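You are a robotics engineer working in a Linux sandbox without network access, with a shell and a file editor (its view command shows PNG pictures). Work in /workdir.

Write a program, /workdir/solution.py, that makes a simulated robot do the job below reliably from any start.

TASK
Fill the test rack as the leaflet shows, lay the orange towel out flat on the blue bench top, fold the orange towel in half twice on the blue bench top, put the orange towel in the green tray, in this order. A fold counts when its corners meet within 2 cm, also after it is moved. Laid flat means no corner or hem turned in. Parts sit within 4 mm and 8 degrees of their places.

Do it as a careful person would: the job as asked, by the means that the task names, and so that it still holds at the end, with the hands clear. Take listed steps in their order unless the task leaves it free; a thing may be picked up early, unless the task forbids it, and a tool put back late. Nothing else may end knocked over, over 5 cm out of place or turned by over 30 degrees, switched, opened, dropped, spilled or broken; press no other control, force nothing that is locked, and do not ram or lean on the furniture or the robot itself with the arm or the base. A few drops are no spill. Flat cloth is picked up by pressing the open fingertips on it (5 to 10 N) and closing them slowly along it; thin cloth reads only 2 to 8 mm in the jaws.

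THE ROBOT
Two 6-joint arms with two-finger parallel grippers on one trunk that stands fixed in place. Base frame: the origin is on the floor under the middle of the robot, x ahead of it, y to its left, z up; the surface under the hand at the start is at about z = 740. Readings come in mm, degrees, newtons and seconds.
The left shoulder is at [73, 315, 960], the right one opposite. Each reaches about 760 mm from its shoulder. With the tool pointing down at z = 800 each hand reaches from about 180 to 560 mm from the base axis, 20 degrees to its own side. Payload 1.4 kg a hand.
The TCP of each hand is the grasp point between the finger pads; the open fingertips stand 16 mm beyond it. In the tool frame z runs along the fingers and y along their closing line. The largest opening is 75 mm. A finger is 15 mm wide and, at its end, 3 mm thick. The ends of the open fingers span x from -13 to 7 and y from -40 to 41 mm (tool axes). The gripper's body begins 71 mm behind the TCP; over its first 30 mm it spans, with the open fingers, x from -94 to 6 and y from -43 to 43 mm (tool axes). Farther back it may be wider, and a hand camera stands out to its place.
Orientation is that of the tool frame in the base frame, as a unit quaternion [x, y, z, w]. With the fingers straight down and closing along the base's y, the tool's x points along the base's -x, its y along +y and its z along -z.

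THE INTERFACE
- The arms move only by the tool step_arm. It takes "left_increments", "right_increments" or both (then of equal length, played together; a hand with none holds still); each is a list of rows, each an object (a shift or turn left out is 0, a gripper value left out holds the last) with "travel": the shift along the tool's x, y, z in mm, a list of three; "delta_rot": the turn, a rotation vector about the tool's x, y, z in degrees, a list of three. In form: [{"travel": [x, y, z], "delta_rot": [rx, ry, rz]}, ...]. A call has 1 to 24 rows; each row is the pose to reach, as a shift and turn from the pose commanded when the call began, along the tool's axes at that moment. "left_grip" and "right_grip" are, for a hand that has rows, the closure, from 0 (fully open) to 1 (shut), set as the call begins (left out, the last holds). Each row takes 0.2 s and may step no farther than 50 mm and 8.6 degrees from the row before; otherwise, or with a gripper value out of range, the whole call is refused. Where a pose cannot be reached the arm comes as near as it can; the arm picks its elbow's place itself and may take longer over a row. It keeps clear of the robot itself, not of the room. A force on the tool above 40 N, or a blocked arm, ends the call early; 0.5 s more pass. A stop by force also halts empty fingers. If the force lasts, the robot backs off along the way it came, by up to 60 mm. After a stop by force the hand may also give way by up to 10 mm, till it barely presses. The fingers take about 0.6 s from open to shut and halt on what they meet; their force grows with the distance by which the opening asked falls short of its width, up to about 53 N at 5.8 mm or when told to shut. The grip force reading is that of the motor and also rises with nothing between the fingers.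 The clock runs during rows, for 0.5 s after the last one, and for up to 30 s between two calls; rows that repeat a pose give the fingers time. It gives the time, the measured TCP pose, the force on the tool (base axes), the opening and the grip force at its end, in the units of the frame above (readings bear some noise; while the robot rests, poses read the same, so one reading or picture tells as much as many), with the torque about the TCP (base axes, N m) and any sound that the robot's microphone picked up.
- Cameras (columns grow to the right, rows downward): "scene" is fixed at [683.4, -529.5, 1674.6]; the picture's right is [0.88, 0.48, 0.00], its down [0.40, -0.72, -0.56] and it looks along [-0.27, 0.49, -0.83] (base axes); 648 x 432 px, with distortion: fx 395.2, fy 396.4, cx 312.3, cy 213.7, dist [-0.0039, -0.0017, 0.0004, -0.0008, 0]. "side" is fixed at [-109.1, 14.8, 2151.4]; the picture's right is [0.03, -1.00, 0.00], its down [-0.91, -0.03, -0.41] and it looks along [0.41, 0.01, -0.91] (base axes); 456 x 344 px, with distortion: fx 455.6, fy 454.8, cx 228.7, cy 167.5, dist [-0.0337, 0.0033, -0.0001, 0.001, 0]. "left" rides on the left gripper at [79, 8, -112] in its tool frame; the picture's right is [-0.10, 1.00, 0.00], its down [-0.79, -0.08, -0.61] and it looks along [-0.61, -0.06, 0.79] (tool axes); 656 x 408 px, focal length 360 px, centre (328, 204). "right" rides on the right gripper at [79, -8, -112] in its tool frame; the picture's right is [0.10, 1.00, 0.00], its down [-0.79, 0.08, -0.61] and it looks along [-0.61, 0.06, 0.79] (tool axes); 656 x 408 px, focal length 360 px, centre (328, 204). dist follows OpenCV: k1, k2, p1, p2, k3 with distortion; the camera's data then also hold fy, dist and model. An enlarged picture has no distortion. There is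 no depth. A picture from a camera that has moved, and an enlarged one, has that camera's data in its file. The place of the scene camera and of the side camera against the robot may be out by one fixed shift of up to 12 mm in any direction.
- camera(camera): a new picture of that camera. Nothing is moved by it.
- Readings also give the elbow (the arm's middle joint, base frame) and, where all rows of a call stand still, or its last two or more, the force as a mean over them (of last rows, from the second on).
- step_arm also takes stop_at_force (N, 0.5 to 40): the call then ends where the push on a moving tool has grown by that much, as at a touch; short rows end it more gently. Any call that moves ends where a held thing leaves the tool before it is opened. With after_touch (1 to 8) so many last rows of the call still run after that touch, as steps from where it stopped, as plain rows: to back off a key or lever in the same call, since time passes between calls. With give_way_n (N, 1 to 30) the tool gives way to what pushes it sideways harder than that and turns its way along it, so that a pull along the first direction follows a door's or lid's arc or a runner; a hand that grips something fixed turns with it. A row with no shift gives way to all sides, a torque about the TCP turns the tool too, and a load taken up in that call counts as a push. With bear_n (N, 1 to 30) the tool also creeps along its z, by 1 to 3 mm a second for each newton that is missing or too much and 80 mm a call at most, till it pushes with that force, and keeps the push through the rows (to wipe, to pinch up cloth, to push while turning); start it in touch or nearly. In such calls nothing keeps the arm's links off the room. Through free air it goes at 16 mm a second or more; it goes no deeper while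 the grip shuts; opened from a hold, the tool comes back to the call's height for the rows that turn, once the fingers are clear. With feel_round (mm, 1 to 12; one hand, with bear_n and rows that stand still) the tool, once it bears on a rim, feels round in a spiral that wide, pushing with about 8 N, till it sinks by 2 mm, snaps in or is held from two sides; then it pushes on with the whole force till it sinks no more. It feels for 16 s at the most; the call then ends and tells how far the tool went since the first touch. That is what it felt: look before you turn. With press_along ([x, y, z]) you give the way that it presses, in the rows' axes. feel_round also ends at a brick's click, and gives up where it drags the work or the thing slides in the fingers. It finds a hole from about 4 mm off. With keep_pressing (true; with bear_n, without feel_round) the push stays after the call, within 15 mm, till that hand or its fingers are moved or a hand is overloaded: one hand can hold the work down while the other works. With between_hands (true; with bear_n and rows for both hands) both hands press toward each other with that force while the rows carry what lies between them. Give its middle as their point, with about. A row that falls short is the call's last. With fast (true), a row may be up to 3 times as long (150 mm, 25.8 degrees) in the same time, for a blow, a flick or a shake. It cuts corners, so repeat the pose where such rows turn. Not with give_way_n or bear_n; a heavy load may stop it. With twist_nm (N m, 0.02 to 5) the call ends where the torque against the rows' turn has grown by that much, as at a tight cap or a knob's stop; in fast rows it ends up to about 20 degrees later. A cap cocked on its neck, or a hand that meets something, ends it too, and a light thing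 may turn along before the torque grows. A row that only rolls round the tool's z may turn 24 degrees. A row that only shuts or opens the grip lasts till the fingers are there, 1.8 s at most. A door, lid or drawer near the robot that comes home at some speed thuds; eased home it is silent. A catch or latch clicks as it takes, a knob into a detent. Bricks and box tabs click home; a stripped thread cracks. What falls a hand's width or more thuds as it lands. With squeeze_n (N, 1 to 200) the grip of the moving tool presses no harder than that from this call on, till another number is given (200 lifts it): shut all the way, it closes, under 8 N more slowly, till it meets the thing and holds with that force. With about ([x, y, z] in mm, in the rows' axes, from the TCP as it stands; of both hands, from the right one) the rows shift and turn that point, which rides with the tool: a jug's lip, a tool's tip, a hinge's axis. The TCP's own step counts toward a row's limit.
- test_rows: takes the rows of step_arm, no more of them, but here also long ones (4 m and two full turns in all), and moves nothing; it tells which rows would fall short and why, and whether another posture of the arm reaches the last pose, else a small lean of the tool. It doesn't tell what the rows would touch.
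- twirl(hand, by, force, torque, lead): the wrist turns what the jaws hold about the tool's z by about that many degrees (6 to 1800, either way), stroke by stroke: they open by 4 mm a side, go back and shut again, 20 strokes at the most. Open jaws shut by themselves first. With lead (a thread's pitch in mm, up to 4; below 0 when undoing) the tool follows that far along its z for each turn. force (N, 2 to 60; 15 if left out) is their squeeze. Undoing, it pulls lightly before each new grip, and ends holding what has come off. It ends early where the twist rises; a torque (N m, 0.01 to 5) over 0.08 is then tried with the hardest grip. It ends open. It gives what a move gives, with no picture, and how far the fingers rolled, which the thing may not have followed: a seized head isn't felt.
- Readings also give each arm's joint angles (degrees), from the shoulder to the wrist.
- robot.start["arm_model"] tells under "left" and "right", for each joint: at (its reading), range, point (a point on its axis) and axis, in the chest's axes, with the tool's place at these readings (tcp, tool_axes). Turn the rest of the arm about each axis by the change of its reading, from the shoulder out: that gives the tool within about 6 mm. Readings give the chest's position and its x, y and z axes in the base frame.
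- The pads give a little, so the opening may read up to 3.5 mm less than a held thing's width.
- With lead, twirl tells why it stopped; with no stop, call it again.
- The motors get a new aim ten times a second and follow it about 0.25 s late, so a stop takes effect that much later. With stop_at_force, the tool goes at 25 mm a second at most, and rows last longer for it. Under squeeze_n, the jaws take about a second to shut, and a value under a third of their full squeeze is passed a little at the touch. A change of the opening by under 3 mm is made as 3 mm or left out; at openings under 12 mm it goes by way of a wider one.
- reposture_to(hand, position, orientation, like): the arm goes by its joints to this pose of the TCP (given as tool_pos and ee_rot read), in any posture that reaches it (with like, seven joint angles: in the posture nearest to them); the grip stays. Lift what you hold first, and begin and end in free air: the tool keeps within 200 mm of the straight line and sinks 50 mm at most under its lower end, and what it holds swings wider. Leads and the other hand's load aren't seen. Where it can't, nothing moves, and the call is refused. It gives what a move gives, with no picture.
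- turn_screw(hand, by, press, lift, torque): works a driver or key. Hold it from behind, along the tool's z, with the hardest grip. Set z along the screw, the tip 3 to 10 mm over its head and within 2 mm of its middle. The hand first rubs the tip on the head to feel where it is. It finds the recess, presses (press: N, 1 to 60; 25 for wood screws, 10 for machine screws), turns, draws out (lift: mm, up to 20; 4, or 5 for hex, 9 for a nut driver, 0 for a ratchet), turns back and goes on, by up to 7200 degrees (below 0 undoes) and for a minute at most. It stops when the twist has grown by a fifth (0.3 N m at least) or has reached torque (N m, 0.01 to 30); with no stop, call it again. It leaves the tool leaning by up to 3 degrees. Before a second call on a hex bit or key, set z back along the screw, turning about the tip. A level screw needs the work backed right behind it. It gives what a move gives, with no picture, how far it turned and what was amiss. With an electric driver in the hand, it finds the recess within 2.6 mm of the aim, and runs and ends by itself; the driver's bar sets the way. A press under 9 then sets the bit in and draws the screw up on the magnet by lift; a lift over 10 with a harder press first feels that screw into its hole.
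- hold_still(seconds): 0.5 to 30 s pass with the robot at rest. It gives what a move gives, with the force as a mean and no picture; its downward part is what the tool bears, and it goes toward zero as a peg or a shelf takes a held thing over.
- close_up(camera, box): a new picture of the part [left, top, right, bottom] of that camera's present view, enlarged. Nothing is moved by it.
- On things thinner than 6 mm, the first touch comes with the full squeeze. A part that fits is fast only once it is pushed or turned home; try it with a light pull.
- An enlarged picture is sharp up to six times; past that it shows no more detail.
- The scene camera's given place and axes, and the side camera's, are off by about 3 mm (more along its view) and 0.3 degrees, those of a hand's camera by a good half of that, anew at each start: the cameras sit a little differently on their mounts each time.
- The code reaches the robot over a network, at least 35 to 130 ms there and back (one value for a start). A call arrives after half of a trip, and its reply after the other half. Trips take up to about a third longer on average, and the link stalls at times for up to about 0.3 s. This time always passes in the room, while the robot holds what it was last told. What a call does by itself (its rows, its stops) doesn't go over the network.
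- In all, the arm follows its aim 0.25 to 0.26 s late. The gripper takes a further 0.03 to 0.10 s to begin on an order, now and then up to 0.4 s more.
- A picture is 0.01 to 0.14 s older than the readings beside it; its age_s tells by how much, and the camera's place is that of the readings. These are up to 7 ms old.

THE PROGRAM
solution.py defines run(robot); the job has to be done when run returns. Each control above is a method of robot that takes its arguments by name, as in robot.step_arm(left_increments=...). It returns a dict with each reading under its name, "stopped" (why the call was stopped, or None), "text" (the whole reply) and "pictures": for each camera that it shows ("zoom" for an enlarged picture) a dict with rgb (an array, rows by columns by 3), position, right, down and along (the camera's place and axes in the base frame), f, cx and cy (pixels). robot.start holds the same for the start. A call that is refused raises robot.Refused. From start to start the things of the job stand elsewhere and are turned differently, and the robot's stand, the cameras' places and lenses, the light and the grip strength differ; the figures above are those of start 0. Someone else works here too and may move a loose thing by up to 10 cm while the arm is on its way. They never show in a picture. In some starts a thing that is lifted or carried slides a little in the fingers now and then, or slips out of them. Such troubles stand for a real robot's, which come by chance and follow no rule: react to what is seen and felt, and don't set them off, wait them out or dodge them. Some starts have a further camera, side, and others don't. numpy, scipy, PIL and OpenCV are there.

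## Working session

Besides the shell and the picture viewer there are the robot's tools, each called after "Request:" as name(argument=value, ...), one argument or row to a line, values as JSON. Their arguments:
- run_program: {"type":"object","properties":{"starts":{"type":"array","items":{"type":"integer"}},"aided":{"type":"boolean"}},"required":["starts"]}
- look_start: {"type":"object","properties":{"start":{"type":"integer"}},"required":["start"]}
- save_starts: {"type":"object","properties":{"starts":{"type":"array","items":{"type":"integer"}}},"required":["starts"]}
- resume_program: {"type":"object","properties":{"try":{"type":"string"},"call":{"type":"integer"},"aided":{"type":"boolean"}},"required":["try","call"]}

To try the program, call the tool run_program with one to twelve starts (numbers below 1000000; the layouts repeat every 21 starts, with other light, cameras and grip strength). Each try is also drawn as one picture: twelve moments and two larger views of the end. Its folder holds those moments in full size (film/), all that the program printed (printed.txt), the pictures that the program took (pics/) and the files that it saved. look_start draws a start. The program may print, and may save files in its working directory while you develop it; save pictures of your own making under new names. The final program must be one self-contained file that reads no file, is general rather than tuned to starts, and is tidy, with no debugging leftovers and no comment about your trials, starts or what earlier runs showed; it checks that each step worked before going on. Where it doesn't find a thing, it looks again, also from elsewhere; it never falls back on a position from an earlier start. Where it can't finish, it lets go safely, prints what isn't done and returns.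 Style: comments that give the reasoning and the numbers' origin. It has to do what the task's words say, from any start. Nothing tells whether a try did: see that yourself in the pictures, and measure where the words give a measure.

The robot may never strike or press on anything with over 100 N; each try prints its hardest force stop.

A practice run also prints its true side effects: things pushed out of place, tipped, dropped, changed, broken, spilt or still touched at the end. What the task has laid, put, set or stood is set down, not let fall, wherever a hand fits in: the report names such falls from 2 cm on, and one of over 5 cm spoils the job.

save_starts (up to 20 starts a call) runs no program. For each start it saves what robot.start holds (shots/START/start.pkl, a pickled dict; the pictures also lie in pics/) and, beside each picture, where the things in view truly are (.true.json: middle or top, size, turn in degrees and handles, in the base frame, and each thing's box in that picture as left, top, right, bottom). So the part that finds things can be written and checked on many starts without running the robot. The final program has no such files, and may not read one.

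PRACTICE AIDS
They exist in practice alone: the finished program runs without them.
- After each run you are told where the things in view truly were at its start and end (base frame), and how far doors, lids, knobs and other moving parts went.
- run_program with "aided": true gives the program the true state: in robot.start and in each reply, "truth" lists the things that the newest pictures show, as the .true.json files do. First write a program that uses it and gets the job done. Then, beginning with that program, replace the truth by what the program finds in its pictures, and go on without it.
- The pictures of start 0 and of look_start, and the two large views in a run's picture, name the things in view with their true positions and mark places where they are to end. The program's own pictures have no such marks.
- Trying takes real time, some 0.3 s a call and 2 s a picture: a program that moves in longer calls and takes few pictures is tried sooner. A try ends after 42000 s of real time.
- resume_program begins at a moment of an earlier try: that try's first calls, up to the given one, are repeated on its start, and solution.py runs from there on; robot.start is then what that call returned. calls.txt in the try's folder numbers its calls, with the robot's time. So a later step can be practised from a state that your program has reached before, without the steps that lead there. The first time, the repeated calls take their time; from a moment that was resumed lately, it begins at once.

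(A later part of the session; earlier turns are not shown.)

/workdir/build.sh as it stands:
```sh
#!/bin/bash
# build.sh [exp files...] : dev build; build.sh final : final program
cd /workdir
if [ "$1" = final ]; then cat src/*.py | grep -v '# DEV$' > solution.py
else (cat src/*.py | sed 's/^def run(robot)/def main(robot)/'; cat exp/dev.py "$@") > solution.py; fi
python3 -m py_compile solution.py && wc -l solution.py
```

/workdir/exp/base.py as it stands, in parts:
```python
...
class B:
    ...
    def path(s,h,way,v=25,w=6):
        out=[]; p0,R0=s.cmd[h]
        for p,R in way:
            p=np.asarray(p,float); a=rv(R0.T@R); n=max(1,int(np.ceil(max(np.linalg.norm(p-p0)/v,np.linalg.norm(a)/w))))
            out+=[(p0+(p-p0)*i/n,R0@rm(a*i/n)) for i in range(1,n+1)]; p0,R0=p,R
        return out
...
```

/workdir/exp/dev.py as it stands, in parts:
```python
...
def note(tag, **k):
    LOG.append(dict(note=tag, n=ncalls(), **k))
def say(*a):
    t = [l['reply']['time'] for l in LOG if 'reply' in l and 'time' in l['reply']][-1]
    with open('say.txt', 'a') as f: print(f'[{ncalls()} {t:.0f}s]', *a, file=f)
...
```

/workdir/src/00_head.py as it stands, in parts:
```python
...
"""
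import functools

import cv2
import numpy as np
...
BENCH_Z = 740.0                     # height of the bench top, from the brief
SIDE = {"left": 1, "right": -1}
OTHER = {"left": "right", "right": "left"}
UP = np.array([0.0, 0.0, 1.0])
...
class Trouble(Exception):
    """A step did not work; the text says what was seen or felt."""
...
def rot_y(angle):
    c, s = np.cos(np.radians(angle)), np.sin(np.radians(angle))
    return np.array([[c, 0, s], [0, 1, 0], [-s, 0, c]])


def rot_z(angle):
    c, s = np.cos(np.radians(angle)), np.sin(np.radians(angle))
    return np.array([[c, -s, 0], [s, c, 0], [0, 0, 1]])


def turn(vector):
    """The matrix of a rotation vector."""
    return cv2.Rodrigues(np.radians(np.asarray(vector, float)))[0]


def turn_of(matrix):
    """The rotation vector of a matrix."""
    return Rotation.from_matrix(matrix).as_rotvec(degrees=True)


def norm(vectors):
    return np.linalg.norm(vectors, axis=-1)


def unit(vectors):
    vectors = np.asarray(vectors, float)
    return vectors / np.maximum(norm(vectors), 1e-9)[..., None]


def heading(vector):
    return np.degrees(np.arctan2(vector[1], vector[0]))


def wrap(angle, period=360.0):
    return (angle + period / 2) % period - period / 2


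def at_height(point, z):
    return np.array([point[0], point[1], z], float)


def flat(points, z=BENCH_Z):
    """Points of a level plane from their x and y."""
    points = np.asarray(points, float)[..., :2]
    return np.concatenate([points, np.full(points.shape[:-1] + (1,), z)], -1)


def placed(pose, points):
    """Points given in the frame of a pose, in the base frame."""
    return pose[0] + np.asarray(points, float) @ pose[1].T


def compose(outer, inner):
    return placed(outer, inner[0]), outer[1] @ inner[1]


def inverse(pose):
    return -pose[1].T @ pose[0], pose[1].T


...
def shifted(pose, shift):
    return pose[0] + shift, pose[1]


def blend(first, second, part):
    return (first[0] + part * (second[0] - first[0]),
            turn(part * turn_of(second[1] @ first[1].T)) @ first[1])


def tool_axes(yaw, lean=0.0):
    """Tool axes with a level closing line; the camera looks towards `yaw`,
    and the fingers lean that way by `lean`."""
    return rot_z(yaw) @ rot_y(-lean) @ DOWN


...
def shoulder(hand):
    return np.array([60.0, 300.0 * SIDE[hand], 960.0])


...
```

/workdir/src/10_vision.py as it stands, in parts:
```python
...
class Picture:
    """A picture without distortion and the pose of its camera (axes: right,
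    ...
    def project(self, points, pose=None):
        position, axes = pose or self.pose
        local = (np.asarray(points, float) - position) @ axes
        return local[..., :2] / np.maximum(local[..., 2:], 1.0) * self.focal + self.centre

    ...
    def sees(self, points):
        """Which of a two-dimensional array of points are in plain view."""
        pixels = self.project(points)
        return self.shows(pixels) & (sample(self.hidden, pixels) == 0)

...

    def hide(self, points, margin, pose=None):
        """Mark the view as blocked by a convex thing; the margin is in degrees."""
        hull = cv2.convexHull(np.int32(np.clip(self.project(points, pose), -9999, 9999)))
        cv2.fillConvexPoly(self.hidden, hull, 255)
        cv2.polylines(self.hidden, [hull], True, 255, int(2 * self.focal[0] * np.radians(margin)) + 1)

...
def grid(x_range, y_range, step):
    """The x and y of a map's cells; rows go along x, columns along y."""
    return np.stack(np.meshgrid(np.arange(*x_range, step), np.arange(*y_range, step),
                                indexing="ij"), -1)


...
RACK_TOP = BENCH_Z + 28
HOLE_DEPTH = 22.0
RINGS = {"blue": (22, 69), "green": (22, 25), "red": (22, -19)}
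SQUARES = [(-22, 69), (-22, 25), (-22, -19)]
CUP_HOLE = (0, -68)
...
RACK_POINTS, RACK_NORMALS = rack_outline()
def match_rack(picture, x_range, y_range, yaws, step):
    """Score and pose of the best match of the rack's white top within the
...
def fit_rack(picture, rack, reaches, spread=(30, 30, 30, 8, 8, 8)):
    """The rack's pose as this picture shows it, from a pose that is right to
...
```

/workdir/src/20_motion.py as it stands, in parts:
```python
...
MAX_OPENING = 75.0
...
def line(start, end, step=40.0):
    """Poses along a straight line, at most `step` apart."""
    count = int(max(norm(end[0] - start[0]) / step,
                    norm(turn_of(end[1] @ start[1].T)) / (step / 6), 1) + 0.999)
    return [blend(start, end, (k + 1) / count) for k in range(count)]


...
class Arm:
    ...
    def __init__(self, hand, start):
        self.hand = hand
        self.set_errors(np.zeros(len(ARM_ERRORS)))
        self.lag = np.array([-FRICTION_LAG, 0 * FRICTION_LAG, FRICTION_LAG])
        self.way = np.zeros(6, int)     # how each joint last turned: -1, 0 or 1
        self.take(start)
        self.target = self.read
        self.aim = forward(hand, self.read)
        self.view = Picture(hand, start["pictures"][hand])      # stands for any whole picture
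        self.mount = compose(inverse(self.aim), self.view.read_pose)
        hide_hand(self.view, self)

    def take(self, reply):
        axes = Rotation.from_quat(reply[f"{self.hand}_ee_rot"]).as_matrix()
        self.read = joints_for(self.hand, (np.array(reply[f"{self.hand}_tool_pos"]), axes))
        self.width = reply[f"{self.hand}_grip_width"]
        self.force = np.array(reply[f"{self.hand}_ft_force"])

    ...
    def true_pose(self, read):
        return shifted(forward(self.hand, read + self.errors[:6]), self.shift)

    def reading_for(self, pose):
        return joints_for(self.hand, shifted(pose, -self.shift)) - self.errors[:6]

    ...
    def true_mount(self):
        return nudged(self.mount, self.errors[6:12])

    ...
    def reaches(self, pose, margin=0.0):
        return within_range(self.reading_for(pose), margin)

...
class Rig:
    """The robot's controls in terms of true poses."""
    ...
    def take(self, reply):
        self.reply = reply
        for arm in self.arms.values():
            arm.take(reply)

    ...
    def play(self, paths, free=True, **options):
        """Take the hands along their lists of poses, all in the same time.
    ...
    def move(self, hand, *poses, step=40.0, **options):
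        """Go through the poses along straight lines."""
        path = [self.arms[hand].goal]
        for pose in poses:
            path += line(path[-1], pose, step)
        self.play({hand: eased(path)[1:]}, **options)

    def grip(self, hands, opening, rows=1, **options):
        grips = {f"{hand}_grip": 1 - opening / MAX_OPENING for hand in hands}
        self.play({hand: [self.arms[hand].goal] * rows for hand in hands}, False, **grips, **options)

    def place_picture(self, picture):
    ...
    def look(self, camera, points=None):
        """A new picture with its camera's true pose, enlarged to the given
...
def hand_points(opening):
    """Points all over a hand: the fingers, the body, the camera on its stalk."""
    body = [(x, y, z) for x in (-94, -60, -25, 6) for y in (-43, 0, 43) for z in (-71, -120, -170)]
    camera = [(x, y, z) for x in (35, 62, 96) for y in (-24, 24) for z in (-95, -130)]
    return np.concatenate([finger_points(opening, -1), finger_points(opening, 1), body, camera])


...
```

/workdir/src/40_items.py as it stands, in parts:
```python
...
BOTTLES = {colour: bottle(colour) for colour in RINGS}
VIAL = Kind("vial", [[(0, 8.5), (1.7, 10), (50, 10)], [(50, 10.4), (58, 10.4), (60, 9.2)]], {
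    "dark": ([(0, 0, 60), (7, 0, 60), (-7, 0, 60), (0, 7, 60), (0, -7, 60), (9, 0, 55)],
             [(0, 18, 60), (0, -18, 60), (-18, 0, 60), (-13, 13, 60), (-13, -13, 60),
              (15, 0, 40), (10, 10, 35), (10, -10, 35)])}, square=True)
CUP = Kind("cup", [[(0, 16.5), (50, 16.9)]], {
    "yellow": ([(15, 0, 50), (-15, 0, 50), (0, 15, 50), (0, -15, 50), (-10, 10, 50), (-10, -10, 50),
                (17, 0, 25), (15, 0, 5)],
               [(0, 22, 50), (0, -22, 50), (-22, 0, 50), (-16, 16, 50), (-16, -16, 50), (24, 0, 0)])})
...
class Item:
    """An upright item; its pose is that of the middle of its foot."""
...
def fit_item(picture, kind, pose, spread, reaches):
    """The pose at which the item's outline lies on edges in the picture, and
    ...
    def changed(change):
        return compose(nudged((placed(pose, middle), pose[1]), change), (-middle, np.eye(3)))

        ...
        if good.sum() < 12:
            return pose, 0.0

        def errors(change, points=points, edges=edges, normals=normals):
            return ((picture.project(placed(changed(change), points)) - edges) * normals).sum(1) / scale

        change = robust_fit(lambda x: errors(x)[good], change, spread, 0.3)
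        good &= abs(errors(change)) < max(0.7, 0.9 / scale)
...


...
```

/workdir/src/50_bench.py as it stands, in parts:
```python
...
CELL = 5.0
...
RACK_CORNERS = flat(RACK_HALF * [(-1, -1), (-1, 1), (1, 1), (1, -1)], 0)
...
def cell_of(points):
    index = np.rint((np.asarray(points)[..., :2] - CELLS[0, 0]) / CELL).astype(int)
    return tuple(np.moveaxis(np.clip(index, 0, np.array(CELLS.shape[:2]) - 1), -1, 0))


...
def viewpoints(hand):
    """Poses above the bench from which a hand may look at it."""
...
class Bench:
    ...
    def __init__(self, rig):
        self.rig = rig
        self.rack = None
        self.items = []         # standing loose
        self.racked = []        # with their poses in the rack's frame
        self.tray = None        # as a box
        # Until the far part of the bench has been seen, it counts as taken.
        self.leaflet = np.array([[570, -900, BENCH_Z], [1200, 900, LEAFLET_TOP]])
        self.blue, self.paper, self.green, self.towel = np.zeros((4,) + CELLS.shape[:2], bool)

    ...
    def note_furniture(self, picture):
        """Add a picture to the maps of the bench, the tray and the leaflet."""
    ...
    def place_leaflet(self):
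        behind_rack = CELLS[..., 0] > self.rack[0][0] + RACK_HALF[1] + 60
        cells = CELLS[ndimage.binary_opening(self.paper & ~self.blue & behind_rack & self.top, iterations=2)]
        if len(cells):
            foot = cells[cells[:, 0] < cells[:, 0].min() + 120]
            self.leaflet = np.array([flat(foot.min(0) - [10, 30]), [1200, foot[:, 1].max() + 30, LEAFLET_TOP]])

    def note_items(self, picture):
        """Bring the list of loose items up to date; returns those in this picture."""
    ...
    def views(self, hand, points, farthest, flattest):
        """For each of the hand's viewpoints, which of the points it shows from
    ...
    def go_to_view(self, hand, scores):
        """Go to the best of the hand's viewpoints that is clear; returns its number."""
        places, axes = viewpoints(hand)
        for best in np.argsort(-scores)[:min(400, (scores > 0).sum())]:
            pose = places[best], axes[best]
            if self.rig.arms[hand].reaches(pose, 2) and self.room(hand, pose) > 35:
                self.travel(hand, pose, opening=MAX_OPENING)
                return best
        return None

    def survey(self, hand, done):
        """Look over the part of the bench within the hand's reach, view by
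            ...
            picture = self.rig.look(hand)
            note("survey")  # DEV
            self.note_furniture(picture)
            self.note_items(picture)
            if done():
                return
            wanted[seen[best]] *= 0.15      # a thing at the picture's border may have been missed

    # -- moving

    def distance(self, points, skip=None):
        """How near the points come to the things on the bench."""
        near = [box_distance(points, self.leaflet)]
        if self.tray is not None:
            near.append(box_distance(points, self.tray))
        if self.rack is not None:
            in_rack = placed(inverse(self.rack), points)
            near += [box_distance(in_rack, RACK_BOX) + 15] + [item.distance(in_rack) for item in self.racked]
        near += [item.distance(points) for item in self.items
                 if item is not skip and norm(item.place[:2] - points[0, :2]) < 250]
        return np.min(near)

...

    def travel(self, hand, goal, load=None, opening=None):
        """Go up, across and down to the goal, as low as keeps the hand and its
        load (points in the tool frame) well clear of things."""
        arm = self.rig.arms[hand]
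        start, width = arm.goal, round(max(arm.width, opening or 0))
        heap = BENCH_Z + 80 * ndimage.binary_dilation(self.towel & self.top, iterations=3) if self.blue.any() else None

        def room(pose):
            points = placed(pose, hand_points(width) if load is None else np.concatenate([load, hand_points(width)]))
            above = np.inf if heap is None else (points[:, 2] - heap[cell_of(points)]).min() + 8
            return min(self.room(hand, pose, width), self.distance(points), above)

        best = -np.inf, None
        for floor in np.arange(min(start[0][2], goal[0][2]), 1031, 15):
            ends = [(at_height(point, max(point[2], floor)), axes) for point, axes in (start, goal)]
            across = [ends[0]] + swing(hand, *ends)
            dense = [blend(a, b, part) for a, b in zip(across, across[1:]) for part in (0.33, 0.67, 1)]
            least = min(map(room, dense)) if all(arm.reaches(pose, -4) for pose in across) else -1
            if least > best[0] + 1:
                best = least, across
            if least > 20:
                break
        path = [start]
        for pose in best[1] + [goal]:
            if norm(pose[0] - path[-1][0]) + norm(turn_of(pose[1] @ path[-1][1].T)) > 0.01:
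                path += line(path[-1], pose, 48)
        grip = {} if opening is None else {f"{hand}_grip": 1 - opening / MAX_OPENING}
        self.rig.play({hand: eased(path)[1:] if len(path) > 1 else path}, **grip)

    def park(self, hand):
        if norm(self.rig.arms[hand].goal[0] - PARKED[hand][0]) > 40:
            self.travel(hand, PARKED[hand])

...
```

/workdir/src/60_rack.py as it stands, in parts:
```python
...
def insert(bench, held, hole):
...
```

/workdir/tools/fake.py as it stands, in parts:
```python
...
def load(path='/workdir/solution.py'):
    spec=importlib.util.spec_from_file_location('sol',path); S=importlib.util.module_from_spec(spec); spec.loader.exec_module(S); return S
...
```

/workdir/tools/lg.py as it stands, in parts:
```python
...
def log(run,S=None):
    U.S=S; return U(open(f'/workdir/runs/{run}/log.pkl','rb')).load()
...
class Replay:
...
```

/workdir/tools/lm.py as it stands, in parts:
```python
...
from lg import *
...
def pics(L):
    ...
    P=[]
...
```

```bash
cd /workdir && python3 - <<'E'
p='src/40_items.py'; s=open(p).read()
s=s.replace('''    return changed(change), good.sum() / max(seen.sum(), 0.6 * len(seen))
''','''    # The long sides fit wherever the item is along them, so its ends count more.
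    axis = unit(np.subtract(*picture.project(placed(pose, [middle, 0 * middle]))))
    weight = 1 + 3 * (normals @ axis) ** 2
    sharp = np.minimum(strength / 15, 1)
    return changed(change), (good * sharp) @ weight / max(seen @ weight, 0.6 * weight.sum())
''')
open(p,'w').write(s)
E
./build.sh; cat tools/a9.py | head -50
cat > tools/b4.py <<'E'
import sys,time; sys.path.insert(0,'/workdir/tools')
from lm import *
S=load()
def check(pic,k,pose):
    best=None
    for dz in (0,4,-4,8,12):
        for pitch in (0,-6,6,-12,12):
            st=S.compose((np.array([0,0,dz]),S.rot_y(pitch)),pose)
            f,q=S.fit_item(pic,k,st,[0,1,2,1,2,0],(2,1))
            d=S.norm(f[0]-pose[0])
            sc=q-0.004*d
            if best is None or sc>best[0]: best=sc,f,q
    return best[1:]
for run in sys.argv[1:]:
  L=log(run,S); rig=S.Rig(Replay(L))
  for p in pics(L):
    if p['tag']!='held' or p['cam']!='left': continue
    k=[k for k in S.KINDS if k.name==p['note']['kind']][0]; rig.arms['left'].width=k.width
    pic=rig.place_picture(S.Picture('left',p['data'])); pic.pose=p['note']['mount']
    b=p['note']['before']
    fits=[S.fit_item(pic,k,S.shifted(b,np.array([d,0,0])),[4,1,0,1,2,0],(2,1,1)) for d in (-4,-2,0,2,4)]
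    pose,q=max(fits,key=lambda f:f[1])
    print(p['n'],k.name.ljust(13),[round(float(f[1]),2) for f in fits],pose[0]-b[0],S.turn_of(pose[1]@b[1].T)[1].round(1),end=' |')
    for dz,pitch in ((0,0),(2,0),(10,0),(0,7),(5,-9)):
        st=S.compose(S.inverse((np.array([0,0,dz]),S.rot_y(pitch))),pose)
        f,q=check(pic,k,st)
        print(' %.2f'%q,(f[0]-pose[0])[[0,2]],end='')
    print()
E
python3 tools/b4.py 008_start0 008_start2
```

```text
1361 solution.py
import sys; sys.path.insert(0,'tools')
from a6 import *
from mont import mont
ims=[]
for s in (13,17,2):
    S.BENCH_TINTS.clear()
    L,rig,rack,r,V,use,t,nt=calib(f'006_start{s}',(0,3,6,8))
    for c,d in L[0]['reply']['pictures'].items(): rig.place_picture(Picture(c,d)).colours
    T={tuple(t['centre']):t for t in L[0]['reply']['truth'] if 'bottle' in t['name'] or t['name'].startswith('sample')}
    for p in pics(L):
        if p['tag'] not in sys.argv[1].split(','): continue
        pic=rig.place_picture(Picture(p['cam'],p['data'])); t0=time.time()
        I=find_items(pic,grid((150,700),(-50,760),2.5)); dt=time.time()-t0
        im=pic.rgb[:,:,::-1].copy(); im[pic.hidden>0]//=2; txt=''
        for it in I:
            P,px,n=item_outline(pic,it.kind,it.pose)
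            for u in px: cv2.circle(im,(int(u[0]*16),int(u[1]*16)),12,(255,0,255),-1,cv2.LINE_AA,4)
            c=min(T,key=lambda c:norm(np.array(c[:2])-it.place[:2])); e=it.place[:2]-c[:2]-(r[0]-rack[0])[:2]
            txt+=f" {it.kind.name[0]}{it.quality:.2f}({e[0]:.1f},{e[1]:.1f}"+(f",{wrap(heading(it.pose[1][:,0])-T[c]['yaw'],90):.0f}d)" if it.kind.square else ')')
        print(s,p['n'],p['cam'][0],f'{dt:.1f}s',txt); ims.append(im)
mont(ims[:int(sys.argv[2])],'v/m.png',4,490)
45 blue bottle   [0.37, 0.94, 0.95, 0.94, 0.92] [ 1.  -0.1 -0. ] 0.6 | 0.94 [-0.  0.] 0.94 [-0. -0.] 0.94 [-0. -0.] 0.94 [ 0.  -0.2] 0.95 [ 0.3 -0.9]
75 green bottle  [0.83, 0.89, 0.9, 0.9, 0.45] [-0.3 -0.  -0. ] 0.4 | 0.91 [-0. -0.] 0.91 [ 0.  -0.1] 0.91 [ 0.  -0.1] 0.90 [ 0.  -0.2] 0.89 [ 0.3 -0.9]
105 red bottle    [0.85, 0.96, 0.96, 0.96, 0.42] [-0.5 -0.1 -0. ] 0.5 | 0.96 [-0. -0.] 0.96 [-0. -0.] 0.96 [-0. -0.] 0.97 [ 0.1 -0.2] 0.96 [ 0.3 -0.9]
132 vial          [0.19, 0.64, 0.64, 0.64, 0.54] [-1.   0.1  0.1] -0.6 | 0.66 [-0.8  1.3] 0.67 [-0.6  0.9] 0.83 [-0.6  1.8] 0.69 [-0.7  1.1] 0.68 [-0.2  0.5]
163 vial          [0.54, 0.77, 0.77, 0.77, 0.61] [-0.5 -0.1 -0. ] -0.2 | 0.85 [-0.2  0.5] 0.85 [-0.1  0.3] 0.85 [-0.1  0.3] 0.89 [-0.4  0.7] 0.85 [-0.2  0.7]
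192 vial          [0.54, 0.78, 0.86, 0.68, 0.54] [ 0.8  0.  -0. ] 0.7 | 0.87 [-0.2  0.4] 0.86 [-0.1  0.4] 0.86 [-0.1  0.2] 0.87 [-0.2  0.5] 0.87 [-0.2  0.6]
57 blue bottle   [0.61, 0.7, 0.9, 0.9, 0.9] [ 0.7 -0.2 -0. ] -0.3 | 0.90 [-0.  0.] 0.90 [-0.  0.] 0.90 [-0.  0.] 0.90 [ 0.1 -0.2] 0.90 [ 0.3 -0.8]
87 green bottle  [0.55, 0.83, 0.84, 0.84, 0.59] [-0.4  0.2 -0. ] 0.0 | 0.84 [ 0. -0.] 0.84 [ 0. -0.] 0.84 [ 0. -0.] 0.83 [ 0.1 -0.2] 0.85 [ 0.3 -0.8]
117 red bottle    [0.6, 0.89, 0.89, 0.9, 0.64] [ 0.1 -0.  -0. ] -0.1 | 0.89 [ 0. -0.] 0.90 [ 0. -0.] 0.90 [ 0. -0.] 0.90 [ 0.1 -0.2] 0.91 [ 0.3 -0.9]
147 vial          [0.5, 0.84, 0.84, 0.73, 0.52] [-0.1  0.2 -0. ] -0.4 | 0.83 [-0.   0.1] 0.85 [-0.2  0.4] 0.84 [-0.2  0.4] 0.84 [-0.   0.1] 0.85 [-0.2  0.5]
176 vial          [0.83, 0.83, 0.83, 0.83, 0.86] [-0.3 -0.2 -0. ] 0.0 | 0.86 [-0.1  0.2] 0.86 [-0. -0.] 0.83 [ 0.2 -0.5] 0.90 [-0.2  0.3] 0.87 [ 0.1 -0.3]
208 vial          [0.54, 0.84, 0.84, 0.84, 0.83] [-0.  -0.1 -0. ] -0.5 | 0.84 [-0.  0.] 0.84 [-0.1  0.4] 0.84 [-0.  0.] 0.84 [-0.1  0.1] 0.84 [-0.2  0.5]
239 cup           [0.95, 0.95, 0.95, 0.94, 0.9] [-0.3 -0.  -0. ] -1.1 | 1.00 [ 0.4 -0.9] 0.98 [ 0.3 -0.7] 0.99 [-0.1 -0.5] 1.00 [ 0.3 -0.8] 1.00 [ 0.3 -0.6]
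```

```bash
cd /workdir && cat > src/60_rack.py <<'E'
# --------------------------------------------------------- filling the rack

# The leaflet's steps: bottles into the rings of their colour, vials into the
# square holes, the cup into the big hole.
STEPS = ([(BOTTLES[colour], ring) for colour, ring in RINGS.items()]
         + [(VIAL, square) for square in SQUARES] + [(CUP, CUP_HOLE)])
GRIP_HEIGHT = 44.0      # the fingertips stay 6 mm above the rack when an item is home
SQUEEZE = 25.0          # firm against the rim of a hole, mild for thin plastic
HOVER = 70.0            # from here the fingertips clear every item


def tool_yaws(item_pose, kind):
    """The yaws at which the jaws can close on an item: any, or square to a vial's faces."""
    return heading(item_pose[1][:, 0]) + np.arange(0, 360, 90) if kind.square else np.arange(-180, 180, 15)


def hover_over(grasp):
    return shifted(grasp, grasp[1][:, 2] * HOVER / grasp[1][2, 2])


def plan_grasp(bench, hand, item, leans):
    """The pose and opening that leave the fingers most room, or None."""
    arm, best = bench.rig.arms[hand], (0, None)
    heap = np.minimum(CELL * ndimage.distance_transform_edt(bench.towel), 75) + BENCH_Z
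    for lean in leans:
        for yaw in tool_yaws(item.pose, item.kind):
            grasp = item.place + GRIP_HEIGHT * UP, tool_axes(yaw, lean)
            way_in = [blend(grasp, hover_over(grasp), part) for part in (0, 0.15, 0.4, 1)]
            cost = 0.1 * abs(lean) + 0.01 * norm(turn_of(grasp[1] @ arm.goal[1].T))
            if 20 - cost < best[0] or not all(arm.reaches(pose, 2) for pose in way_in):
                continue
            for gap in (11, 8, 5):
                opening = item.kind.width + 2 * gap
                room = min(bench.room(hand, pose, opening, item) for pose in way_in)
                points = placed(grasp, hand_points(opening))
                # Brushing the towel does no harm, but pinching it would.
                soft = np.clip((points[:, 2] - heap[cell_of(points)]).min() + 5, 4, 10)
                score = 10 + min(room, gap, soft) - cost
                if room > 1 and score > best[0]:
                    best = score, (grasp, opening)
    return best[1]


def pick(bench, hand, item, leans):
    """Grip an item and lift it a little."""
    rig, arm, kind = bench.rig, bench.rig.arms[hand], item.kind
    bench.park(OTHER[hand])
    for _ in range(5):
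        plan = plan_grasp(bench, hand, item, leans)
        if plan is None:
            raise Trouble(f"no room to grip the {kind.name}")
        grasp, opening = plan
        if item.camera == hand and norm(hover_over(grasp)[0] - arm.goal[0]) < 20 and norm(
                turn_of(grasp[1] @ arm.goal[1].T)) < 17:
            break
        bench.travel(hand, hover_over(grasp), MAX_OPENING)
        bench.items.remove(item)
        found = [new for new in bench.note_items(rig.look(hand)) if new.kind is kind]
        note("hover")  # DEV
        if not found:
            raise Trouble(f"the {kind.name} is no longer where it was seen")
        item = min(found, key=lambda new, old=item: norm(new.place - old.place))
    bench.items.remove(item)
    rig.move(hand, hover_over(grasp), grasp, step=20, **{f"{hand}_grip": 1 - opening / MAX_OPENING})
    miss = placed(inverse(arm.pose), grasp[0])  # DEV
    rig.grip([hand], 0, 5, squeeze_n=SQUEEZE)
    say("pick", hand, kind.name, "miss", miss, "w", arm.width, "open", opening, "yaw", round(heading(np.cross(grasp[1][:, 1], UP))))  # DEV
    if not -4 < arm.width - kind.width < 3:
        rig.grip([hand], opening)
        raise Trouble(f"the jaws did not close on the {kind.name}")
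    # The jaws centre the item and square it to themselves.
    arm.held = Item(kind, (placed(inverse(arm.pose), item.place) * [1, 0, 1],
                           grasp[1].T @ rot_z(heading(np.cross(grasp[1][:, 1], UP)))))
    rig.move(hand, shifted(grasp, 20 * UP), step=12)


def check_grip(arm):
    if arm.width < arm.held.kind.width - 5:
        name, arm.held = arm.held.kind.name, None
        raise Trouble(f"the {name} has slipped out of the {arm.hand} hand")


def measure_held(rig, hand):
    """See how the item sits in the jaws; the bare bench should be behind it.

    One camera can't tell a shift across the fingers from a slide along them.
    Up to 3 mm it is taken for the first, which the approach may leave."""
    arm, held = rig.arms[hand], rig.arms[hand].held
    check_grip(arm)
    picture = rig.look(hand)
    picture.pose = arm.true_mount
    fits = []
    for across in (-2.5, 0, 2.5):
        pose, quality = fit_item(picture, held.kind, shifted(held.pose, [across, 0, 0]), [4, 1, 0, 1, 2, 0], (2, 1, 1))
        fits.append((quality - 0.01 * norm(pose[0] - held.pose[0]), pose))
    if max(score for score, _ in fits) < 0.8:
        for slide, swing_angle in itertools.product((-4, 0, 4, 8, 12, 16), (-18, -12, -6, 0, 6, 12, 18)):
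            guess = compose((np.array([0, 0, slide]), rot_y(swing_angle)), held.pose)
            pose, quality = fit_item(picture, held.kind, guess, [0, 1, 2, 1, 2, 0], (2, 1))
            fits.append((quality - 0.05 - 0.003 * norm(pose[0] - held.pose[0]), pose))
    score, pose = max(fits, key=lambda fit: fit[0])
    say("held", hand, held.kind.name, "q", round(score, 2), "d", pose[0] - held.pose[0], turn_of(pose[1] @ held.pose[1].T))  # DEV
    note("held", kind=held.kind.name, before=held.pose, after=pose, mount=arm.true_mount)  # DEV
    if score > 0.5:
        held.pose = pose


def holding(held, place, yaw):
    """The tool pose at which the held item stands upright at a place."""
    return compose((place, rot_z(yaw)), inverse(held.pose))


def stand(bench, hand):
    """Stand the held item on a free spot where the right hand can take it."""
    rig, arm, best = bench.rig, bench.rig.arms[hand], (-np.inf, None, None)
    held, opening = arm.held, arm.held.kind.width + 14
    bare = CELL * ndimage.distance_transform_edt(bench.top & ~bench.towel)
    for place in flat(grid((220, 520), (-160, 161), 20)).reshape(-1, 3):
        space = min(bare[cell_of(place)] + 35, bench.distance(place[None] + 10 * UP), 90)
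        score = space - 0.03 * abs(place[1]) - 0.1 * max(norm(place[:2] - shoulder("right")[:2]) - 430, 0)
        if bare[cell_of(place)] < 25 or score < best[0]:
            continue
        if plan_grasp(bench, "right", Item(CUP, (place, np.eye(3))), [0]) is None:
            continue
        for yaw in sorted(range(-120, 121, 15), key=lambda yaw: abs(yaw + 45 * SIDE[hand])):
            pose = holding(held, place, yaw)
            if all(arm.reaches(p, 3) and bench.room(hand, p, opening) > 10 for p in (pose, hover_over(pose))):
                best = score, place, yaw
                break
    _, place, yaw = best
    if place is None:
        raise Trouble("no free spot within reach")
    bench.travel(hand, holding(held, place + 20 * UP, yaw))
    measure_held(rig, hand)
    # Aiming 4 mm too low makes sure that the item is down before it is let go.
    rig.move(hand, holding(held, place + 10 * UP, yaw), holding(held, place - 4 * UP, yaw), step=10, free=False)
    stood, arm.held = compose(arm.pose, held.pose), None
    rig.grip([hand], opening)
    rig.move(hand, hover_over(arm.goal), step=25)
    bench.items.append(Item(held.kind, (flat(stood[0]), rot_z(heading(stood[1][:, 0])))))
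    return bench.items[-1]


def settle(rig, hand, pose):
    """Come down to a pose with every joint turning the way it will go on to
    turn.  Friction then leaves the same error each time, which can be taken off."""
    arm = rig.arms[hand]
    end = arm.reading_for(pose)
    back = arm.reading_for(shifted(pose, 12 * UP)) - end
    back = np.where(back < -0.1, np.minimum(back, -0.7), np.maximum(back, 0.7))
    path = line(arm.goal, shifted(arm.true_pose(end + back), 0 * UP), 15)
    rig.play({hand: path + [arm.true_pose(end + part * back) for part in (1, 0.6, 0.3, 0.1, 0.03, 0, 0)]}, False)


def try_hole(bench, hole, yaw):
    """Line the held item up over its hole by eye and push it in.  The holes
    leave 1 mm all round, so it may meet the rim; then it is lifted for a new go."""
    rig, arm = bench.rig, bench.rig.arms["right"]
    held, misses = arm.held, 0
    goal = holding(held, placed(bench.rack, hole + 10 * UP), yaw)
    wanted = hole + 4 * UP, bench.rack[1].T @ rot_z(yaw)

    def observe():
        """The rack's pose as the camera sees it now, and the item's in the rack's frame."""
        check_grip(arm)
        rack = bench.see_rack(rig.look("right"))
        note("over", kind=held.kind.name, before=held.pose, after=held.pose, mount=arm.true_mount)  # DEV
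        if rack is None:
            raise Trouble("the rack is not where it was")
        return rack, compose(inverse(rack), compose(arm.pose, held.pose))

    for go in range(8):
        settle(rig, "right", goal)
        rack, seen = observe()
        say("over", held.kind.name, "foot", seen[0] - hole, turn_of(seen[1] @ wanted[1].T))  # DEV
        correction = compose(compose(rack, wanted), inverse(compose(rack, seen)))
        if norm((seen[0] - hole)[:2]) < 0.6 + 0.2 * go:
            top = arm.pose[0][2] - seen[0][2]
            drift = arm.pose[0]  # DEV
            rig.move("right", shifted(goal, -(seen[0][2] + 11) * UP), step=4, free=False)
            say("down", round(top - arm.pose[0][2], 1), arm.pose[0] - drift, arm.force)  # DEV
            if top - arm.pose[0][2] > 5:
                rig.move("right", shifted(goal, -(seen[0][2] + HOLE_DEPTH + 5) * UP), step=6, free=False)
                say("home", round(top - arm.pose[0][2], 1), arm.force)  # DEV
                if top - arm.pose[0][2] > HOLE_DEPTH - 6:
                    return True
                rig.move("right", goal, step=10, free=False)
            else:
                # The foot is on the rim, which tells how far from the camera it is.
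                rack, seen = observe()
                ray = unit(held.pose[0] - arm.true_mount[0])
                slide = ray * np.clip(seen[0][2], -8, 8) / ray[2]
                held.pose = shifted(held.pose, slide)
                off = seen[0] - hole + rack[1].T @ arm.pose[1] @ slide
                say("rim", seen[0] - hole, off)  # DEV
                correction = rack[1] @ (-off * [1, 1, 0]) - (arm.pose[1] @ slide)[2] * UP, np.eye(3)
            misses += 1
            if misses == 3:
                break
        goal = compose(correction, goal)
    rig.move("right", shifted(goal, 12 * UP), step=10, free=False)
    return False


def insert(bench, hole):
    """Put the right hand's item into a hole of the rack."""
    rig, arm = bench.rig, bench.rig.arms["right"]
    held, kind, centre = arm.held, arm.held.kind, flat(hole, 0)
    measure_held(rig, "right")

    def score(yaw):
        poses = [holding(held, placed(bench.rack, centre + z * UP), yaw) for z in (-HOLE_DEPTH, 0, 60)]
        if not all(arm.reaches(pose, 2) for pose in poses):
            return -np.inf
        return min(min(bench.room("right", pose, kind.width + 8) for pose in poses), 12) - 0.02 * abs(wrap(yaw))

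    yaw = max(tool_yaws(bench.rack, kind), key=score)
    bench.travel("right", holding(held, placed(bench.rack, centre + 22 * UP), yaw))
    if not try_hole(bench, centre, yaw):
        raise Trouble(f"the {kind.name} does not go into its hole")
    arm.held = None
    rig.grip(["right"], kind.width + 10)
    rig.move("right", shifted(arm.goal, 20 * UP), shifted(arm.goal, (HOVER + 10) * UP), step=25, free=False)
    bench.racked[hole] = Item(kind, (centre - HOLE_DEPTH * UP, np.eye(3)))
    bench.check_racked(rig.look("right"), [hole])


def rack_item(bench, kind, hole):
    """The left hand passes on what the right hand can't reach, by way of the bench."""
    item = bench.find(kind)
    leans = (0, 10, 20, 30, -12)
    if plan_grasp(bench, "right", item, [0]) is None:
        hand = next((hand for hand in SIDE if plan_grasp(bench, hand, item, leans)), None)
        if hand is None:
            raise Trouble(f"neither hand can grip the {kind.name}")
        pick(bench, hand, item, leans)
        item = stand(bench, hand)
    pick(bench, "right", item, [0])
    insert(bench, hole)


def free_hands(bench):
    """After trouble: put down what is still held and draw the hands back."""
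    for hand, arm in bench.rig.arms.items():
        if arm.goal[0][2] < BENCH_Z + GRIP_HEIGHT + HOVER - 5:
            bench.rig.move(hand, (at_height(arm.goal[0], BENCH_Z + GRIP_HEIGHT + HOVER), arm.goal[1]), step=20)
        if arm.held is not None and arm.width > arm.held.kind.width - 5:
            stand(bench, hand)
        arm.held = None


def fill_rack(bench):
    bench.survey("left", lambda: len(bench.items) >= len(STEPS))
    bench.place_leaflet()
    say("items", [(i.kind.name, i.place[:2].round().tolist()) for i in bench.items], "leaflet", bench.leaflet.ravel(), "tray", bench.tray.ravel())  # DEV
    for _ in range(len(STEPS) + 3):
        undone = [(kind, hole) for kind, hole in STEPS if hole not in bench.racked]
        if not undone:
            return
        try:
            rack_item(bench, *undone[0])
        except Trouble as trouble:
            print(f"Trying again: {trouble}.")
            say("TROUBLE", trouble)  # DEV
            free_hands(bench)
            bench.review_rack()


E
python3 - <<'E'
p='/workdir/src/00_head.py'; s=open(p).read()
s=s.replace("import functools\n","import functools\nimport itertools\n"); open(p,'w').write(s)
p='/workdir/src/20_motion.py'; s=open(p).read()
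s=s.replace("        self.take(start)\n        self.target = self.read\n","        self.held = None                # an item, with its pose in the tool frame\n        self.take(start)\n        self.target = self.read\n"); open(p,'w').write(s)
p='/workdir/src/50_bench.py'; s=open(p).read()
s=s.replace("self.racked = []        # with their poses in the rack's frame","self.racked = {}        # by their holes, with their poses in the rack's frame")
s=s.replace("[item.distance(in_rack) for item in self.racked]","[item.distance(in_rack) for item in self.racked.values()]")
s=s.replace("self.travel(hand, pose, opening=MAX_OPENING)","self.travel(hand, pose, MAX_OPENING)")
s=s.replace('''    def travel(self, hand, goal, load=None, opening=None):
        """Go up, across and down to the goal, as low as keeps the hand and its
        load (points in the tool frame) well clear of things."""''','''    def travel(self, hand, goal, opening=None):
        """Go up, across and down to the goal, as low as keeps the hand and its
        item well clear of things; what slips out then has not far to fall."""''')
s=s.replace('''        def room(pose):
            points = placed(pose, hand_points(width) if load is None else np.concatenate([load, hand_points(width)]))
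''','''        load = [] if arm.held is None else [placed(arm.held.pose, arm.held.kind.parts[0])]

        def room(pose):
            points = placed(pose, np.concatenate(load + [hand_points(width)]))
''')
s=s.replace('''    # -- moving
''','''    def find(self, kind):
        """The nearest item of a kind to the rack; it is searched for if none is known."""
        def known():
            return [item for item in self.items if item.kind is kind]

        for hand in ("left", "right", "left"):
            if not known():
                self.park(OTHER[hand])
                self.survey(hand, known)
        if not known():
            raise Trouble(f"no {kind.name} is to be seen")
        return min(known(), key=lambda item: norm(item.place - self.rack[0]))

    def see_rack(self, picture, rack=None):
        """The rack's pose as a hand's picture shows it, or None if it is not
        about where it is expected."""
        rack, view, held = rack or self.rack, picture.copy(), self.rig.arms[picture.camera].held
        frames = [(rack, item) for item in self.racked.values()]
        for frame, item in frames + ([] if held is None else [(self.rig.arms[picture.camera].pose, held)]):
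            for part in item.kind.parts:
                view.hide(placed(compose(frame, item.pose), part), 0.5)
        rack, good = fit_rack(view, rack, (6, 3, 1.2), (6, 6, 2, 0.4, 0.4, 1))
        seen = view.sees(placed(rack, [RACK_POINTS])).sum()
        say("  rack", good.sum(), seen, rack[0] - self.rack[0])  # DEV
        return rack if good.sum() > max(25, 0.5 * seen) else None

    def check_racked(self, picture, holes):
        """Strike off those items that the picture does not show home in their holes."""
        rack = self.see_rack(picture) or self.rack
        note("racked")  # DEV
        for hole in holes:
            item = self.racked[hole]
            pose = compose(rack, item.pose)
            fit, quality = fit_item(picture, item.kind, pose, [1, 1, 1, 1, 1, 1], (2, 1))
            say("racked", item.kind.name, round(quality, 2), fit[0] - pose[0])  # DEV

    def review_rack(self):
        """Look at the rack from above; it may have been moved."""
        self.park("left")
        around = placed(self.rack, np.concatenate([RACK_CORNERS * size for size in ([1, 1, 1], [3.5, 1, 1], [1, 2.1, 1])]))
        shown = self.views("right", around, 600, 45).sum(1).astype(float)
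        for _ in range(4):
            best = self.go_to_view("right", shown)
            if best is None:
                break
            shown[norm(viewpoints("right")[0] - viewpoints("right")[0][best]) < 80] = 0
            picture = self.rig.look("right")
            note("review")  # DEV
            guess = self.rack
            for reach, turn_reach, step in ((130, 40, 4), (15, 6, 2)):
                _, guess = match_rack(picture, *(guess[0][:2, None] + [-reach, reach]),
                                      heading(guess[1][:, 0]) + np.linspace(-turn_reach, turn_reach, 11), step)
            rack = self.see_rack(picture, guess)
            if rack is not None:
                self.rack = flat(rack[0], RACK_TOP), rot_z(heading(rack[1][:, 0]))
                self.note_furniture(picture)
                self.note_items(picture)
                return
        raise Trouble("the rack is not to be seen")

    # -- moving
''')
open(p,'w').write(s)
p='/workdir/src/10_vision.py'; s=open(p).read()
s=s.replace('''    def hide(self, points, margin, pose=None):''','''    def copy(self):
        twin = copy.copy(self)
        twin.hidden = self.hidden.copy()
        return twin

    def hide(self, points, margin, pose=None):''')
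open(p,'w').write(s)
p='/workdir/src/00_head.py'; s=open(p).read()
s=s.replace("import functools\n","import copy\nimport functools\n"); open(p,'w').write(s)
E
sed -i 's/    path = line(arm.goal, shifted(arm.true_pose(end + back), 0 \* UP), 15)/    path = line(arm.goal, arm.true_pose(end + back), 15)/' src/60_rack.py
./build.sh; python3 tools/a9.py survey,hover 0 2>&1 | tail -45 | cut -c1-220
```

```text
1515 solution.py
13 55 l 0.4s  b0.74(0.1,2.3) r0.68(-0.4,3.1) v0.94(-0.9,3.4,0d)
13 58 l 0.2s  b0.71(-0.2,3.8) v0.73(0.6,5.8,-2d)
13 61 l 0.3s  c0.66(-0.9,4.3)
13 65 l 0.2s  v0.94(-3.7,6.5,-1d)
13 68 l 0.2s  v0.73(-2.0,4.1,1d) v0.76(-3.2,5.2,-0d) c0.95(-4.2,5.5)
13 71 l 0.2s  g0.61(-3.4,6.5) v0.77(-2.9,4.9,0d) v0.83(-4.2,7.4,-0d)
13 74 l 0.3s  b0.81(1.5,4.9) v0.69(247.9,-308.3,-1d)
13 76 l 0.1s  b0.66(-0.7,2.9)
13 78 l 0.2s  b0.79(-3.9,4.4)
17 32 r 0.3s  v0.63(-0.6,10.0,16d) c0.75(2.4,6.9)
17 34 r 0.2s  g0.79(4.1,14.9) v0.75(1.7,8.9,2d) v0.55(-2.5,10.5,18d) c0.69(1.7,6.8)
17 60 l 0.2s  c0.96(-0.4,3.3)
17 63 l 0.2s  r0.96(-2.3,4.7) v0.96(-2.7,2.7,0d) c0.95(-2.9,2.7)
17 66 l 0.2s  b0.83(-3.2,3.4) v0.84(-3.5,4.9,-0d) c0.53(-4.7,10.7)
17 69 l 0.2s  b0.62(-1.3,5.3) g0.82(-1.2,6.3) r0.84(-1.8,5.2) v0.66(-1.8,8.6,-5d)
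17 73 l 0.2s  g0.78(-5.0,4.0) v0.89(-3.6,3.4,1d)
17 76 l 0.1s  b0.82(-4.1,0.9) r0.72(-3.1,2.1)
17 79 l 0.7s  v0.81(-3.3,4.2,1d) v0.91(-3.8,4.1,0d)
17 82 l 0.1s  b0.88(-1.3,3.1) v0.51(294.7,-172.7,-19d)
2 31 r 0.4s  b0.58(4.2,8.2)
2 58 l 0.2s  b0.83(0.5,3.1)
2 62 l 0.1s  v0.90(-3.0,3.2,0d)
2 65 l 0.2s  g0.76(-3.8,2.5) r0.56(-3.4,3.6) v0.88(-4.0,2.8,0d)
2 68 l 0.1s  g0.81(-3.6,2.2)
2 71 l 0.1s  v0.91(-3.6,2.3,-0d)
2 74 l 0.1s  c0.86(-3.3,2.0)
2 77 l 0.3s  r0.92(-4.0,4.1) v0.94(-4.3,3.1,0d) v0.92(-3.2,3.8,-1d)
2 80 l 0.1s  v0.51(351.2,-168.9,40d)
Traceback (most recent call last):
  File "/workdir/tools/a9.py", line 21, in <module>
    mont(ims[:int(sys.argv[2])],'v/m.png',4,490)
    ~~~~^^^^^^^^^^^^^^^^^^^^^^^^^^^^^^^^^^^^^^^^
  File "/workdir/tools/mont.py", line 11, in mont
    H=max(i.shape[0] for i in ims)
ValueError: max() iterable argument is empty
```

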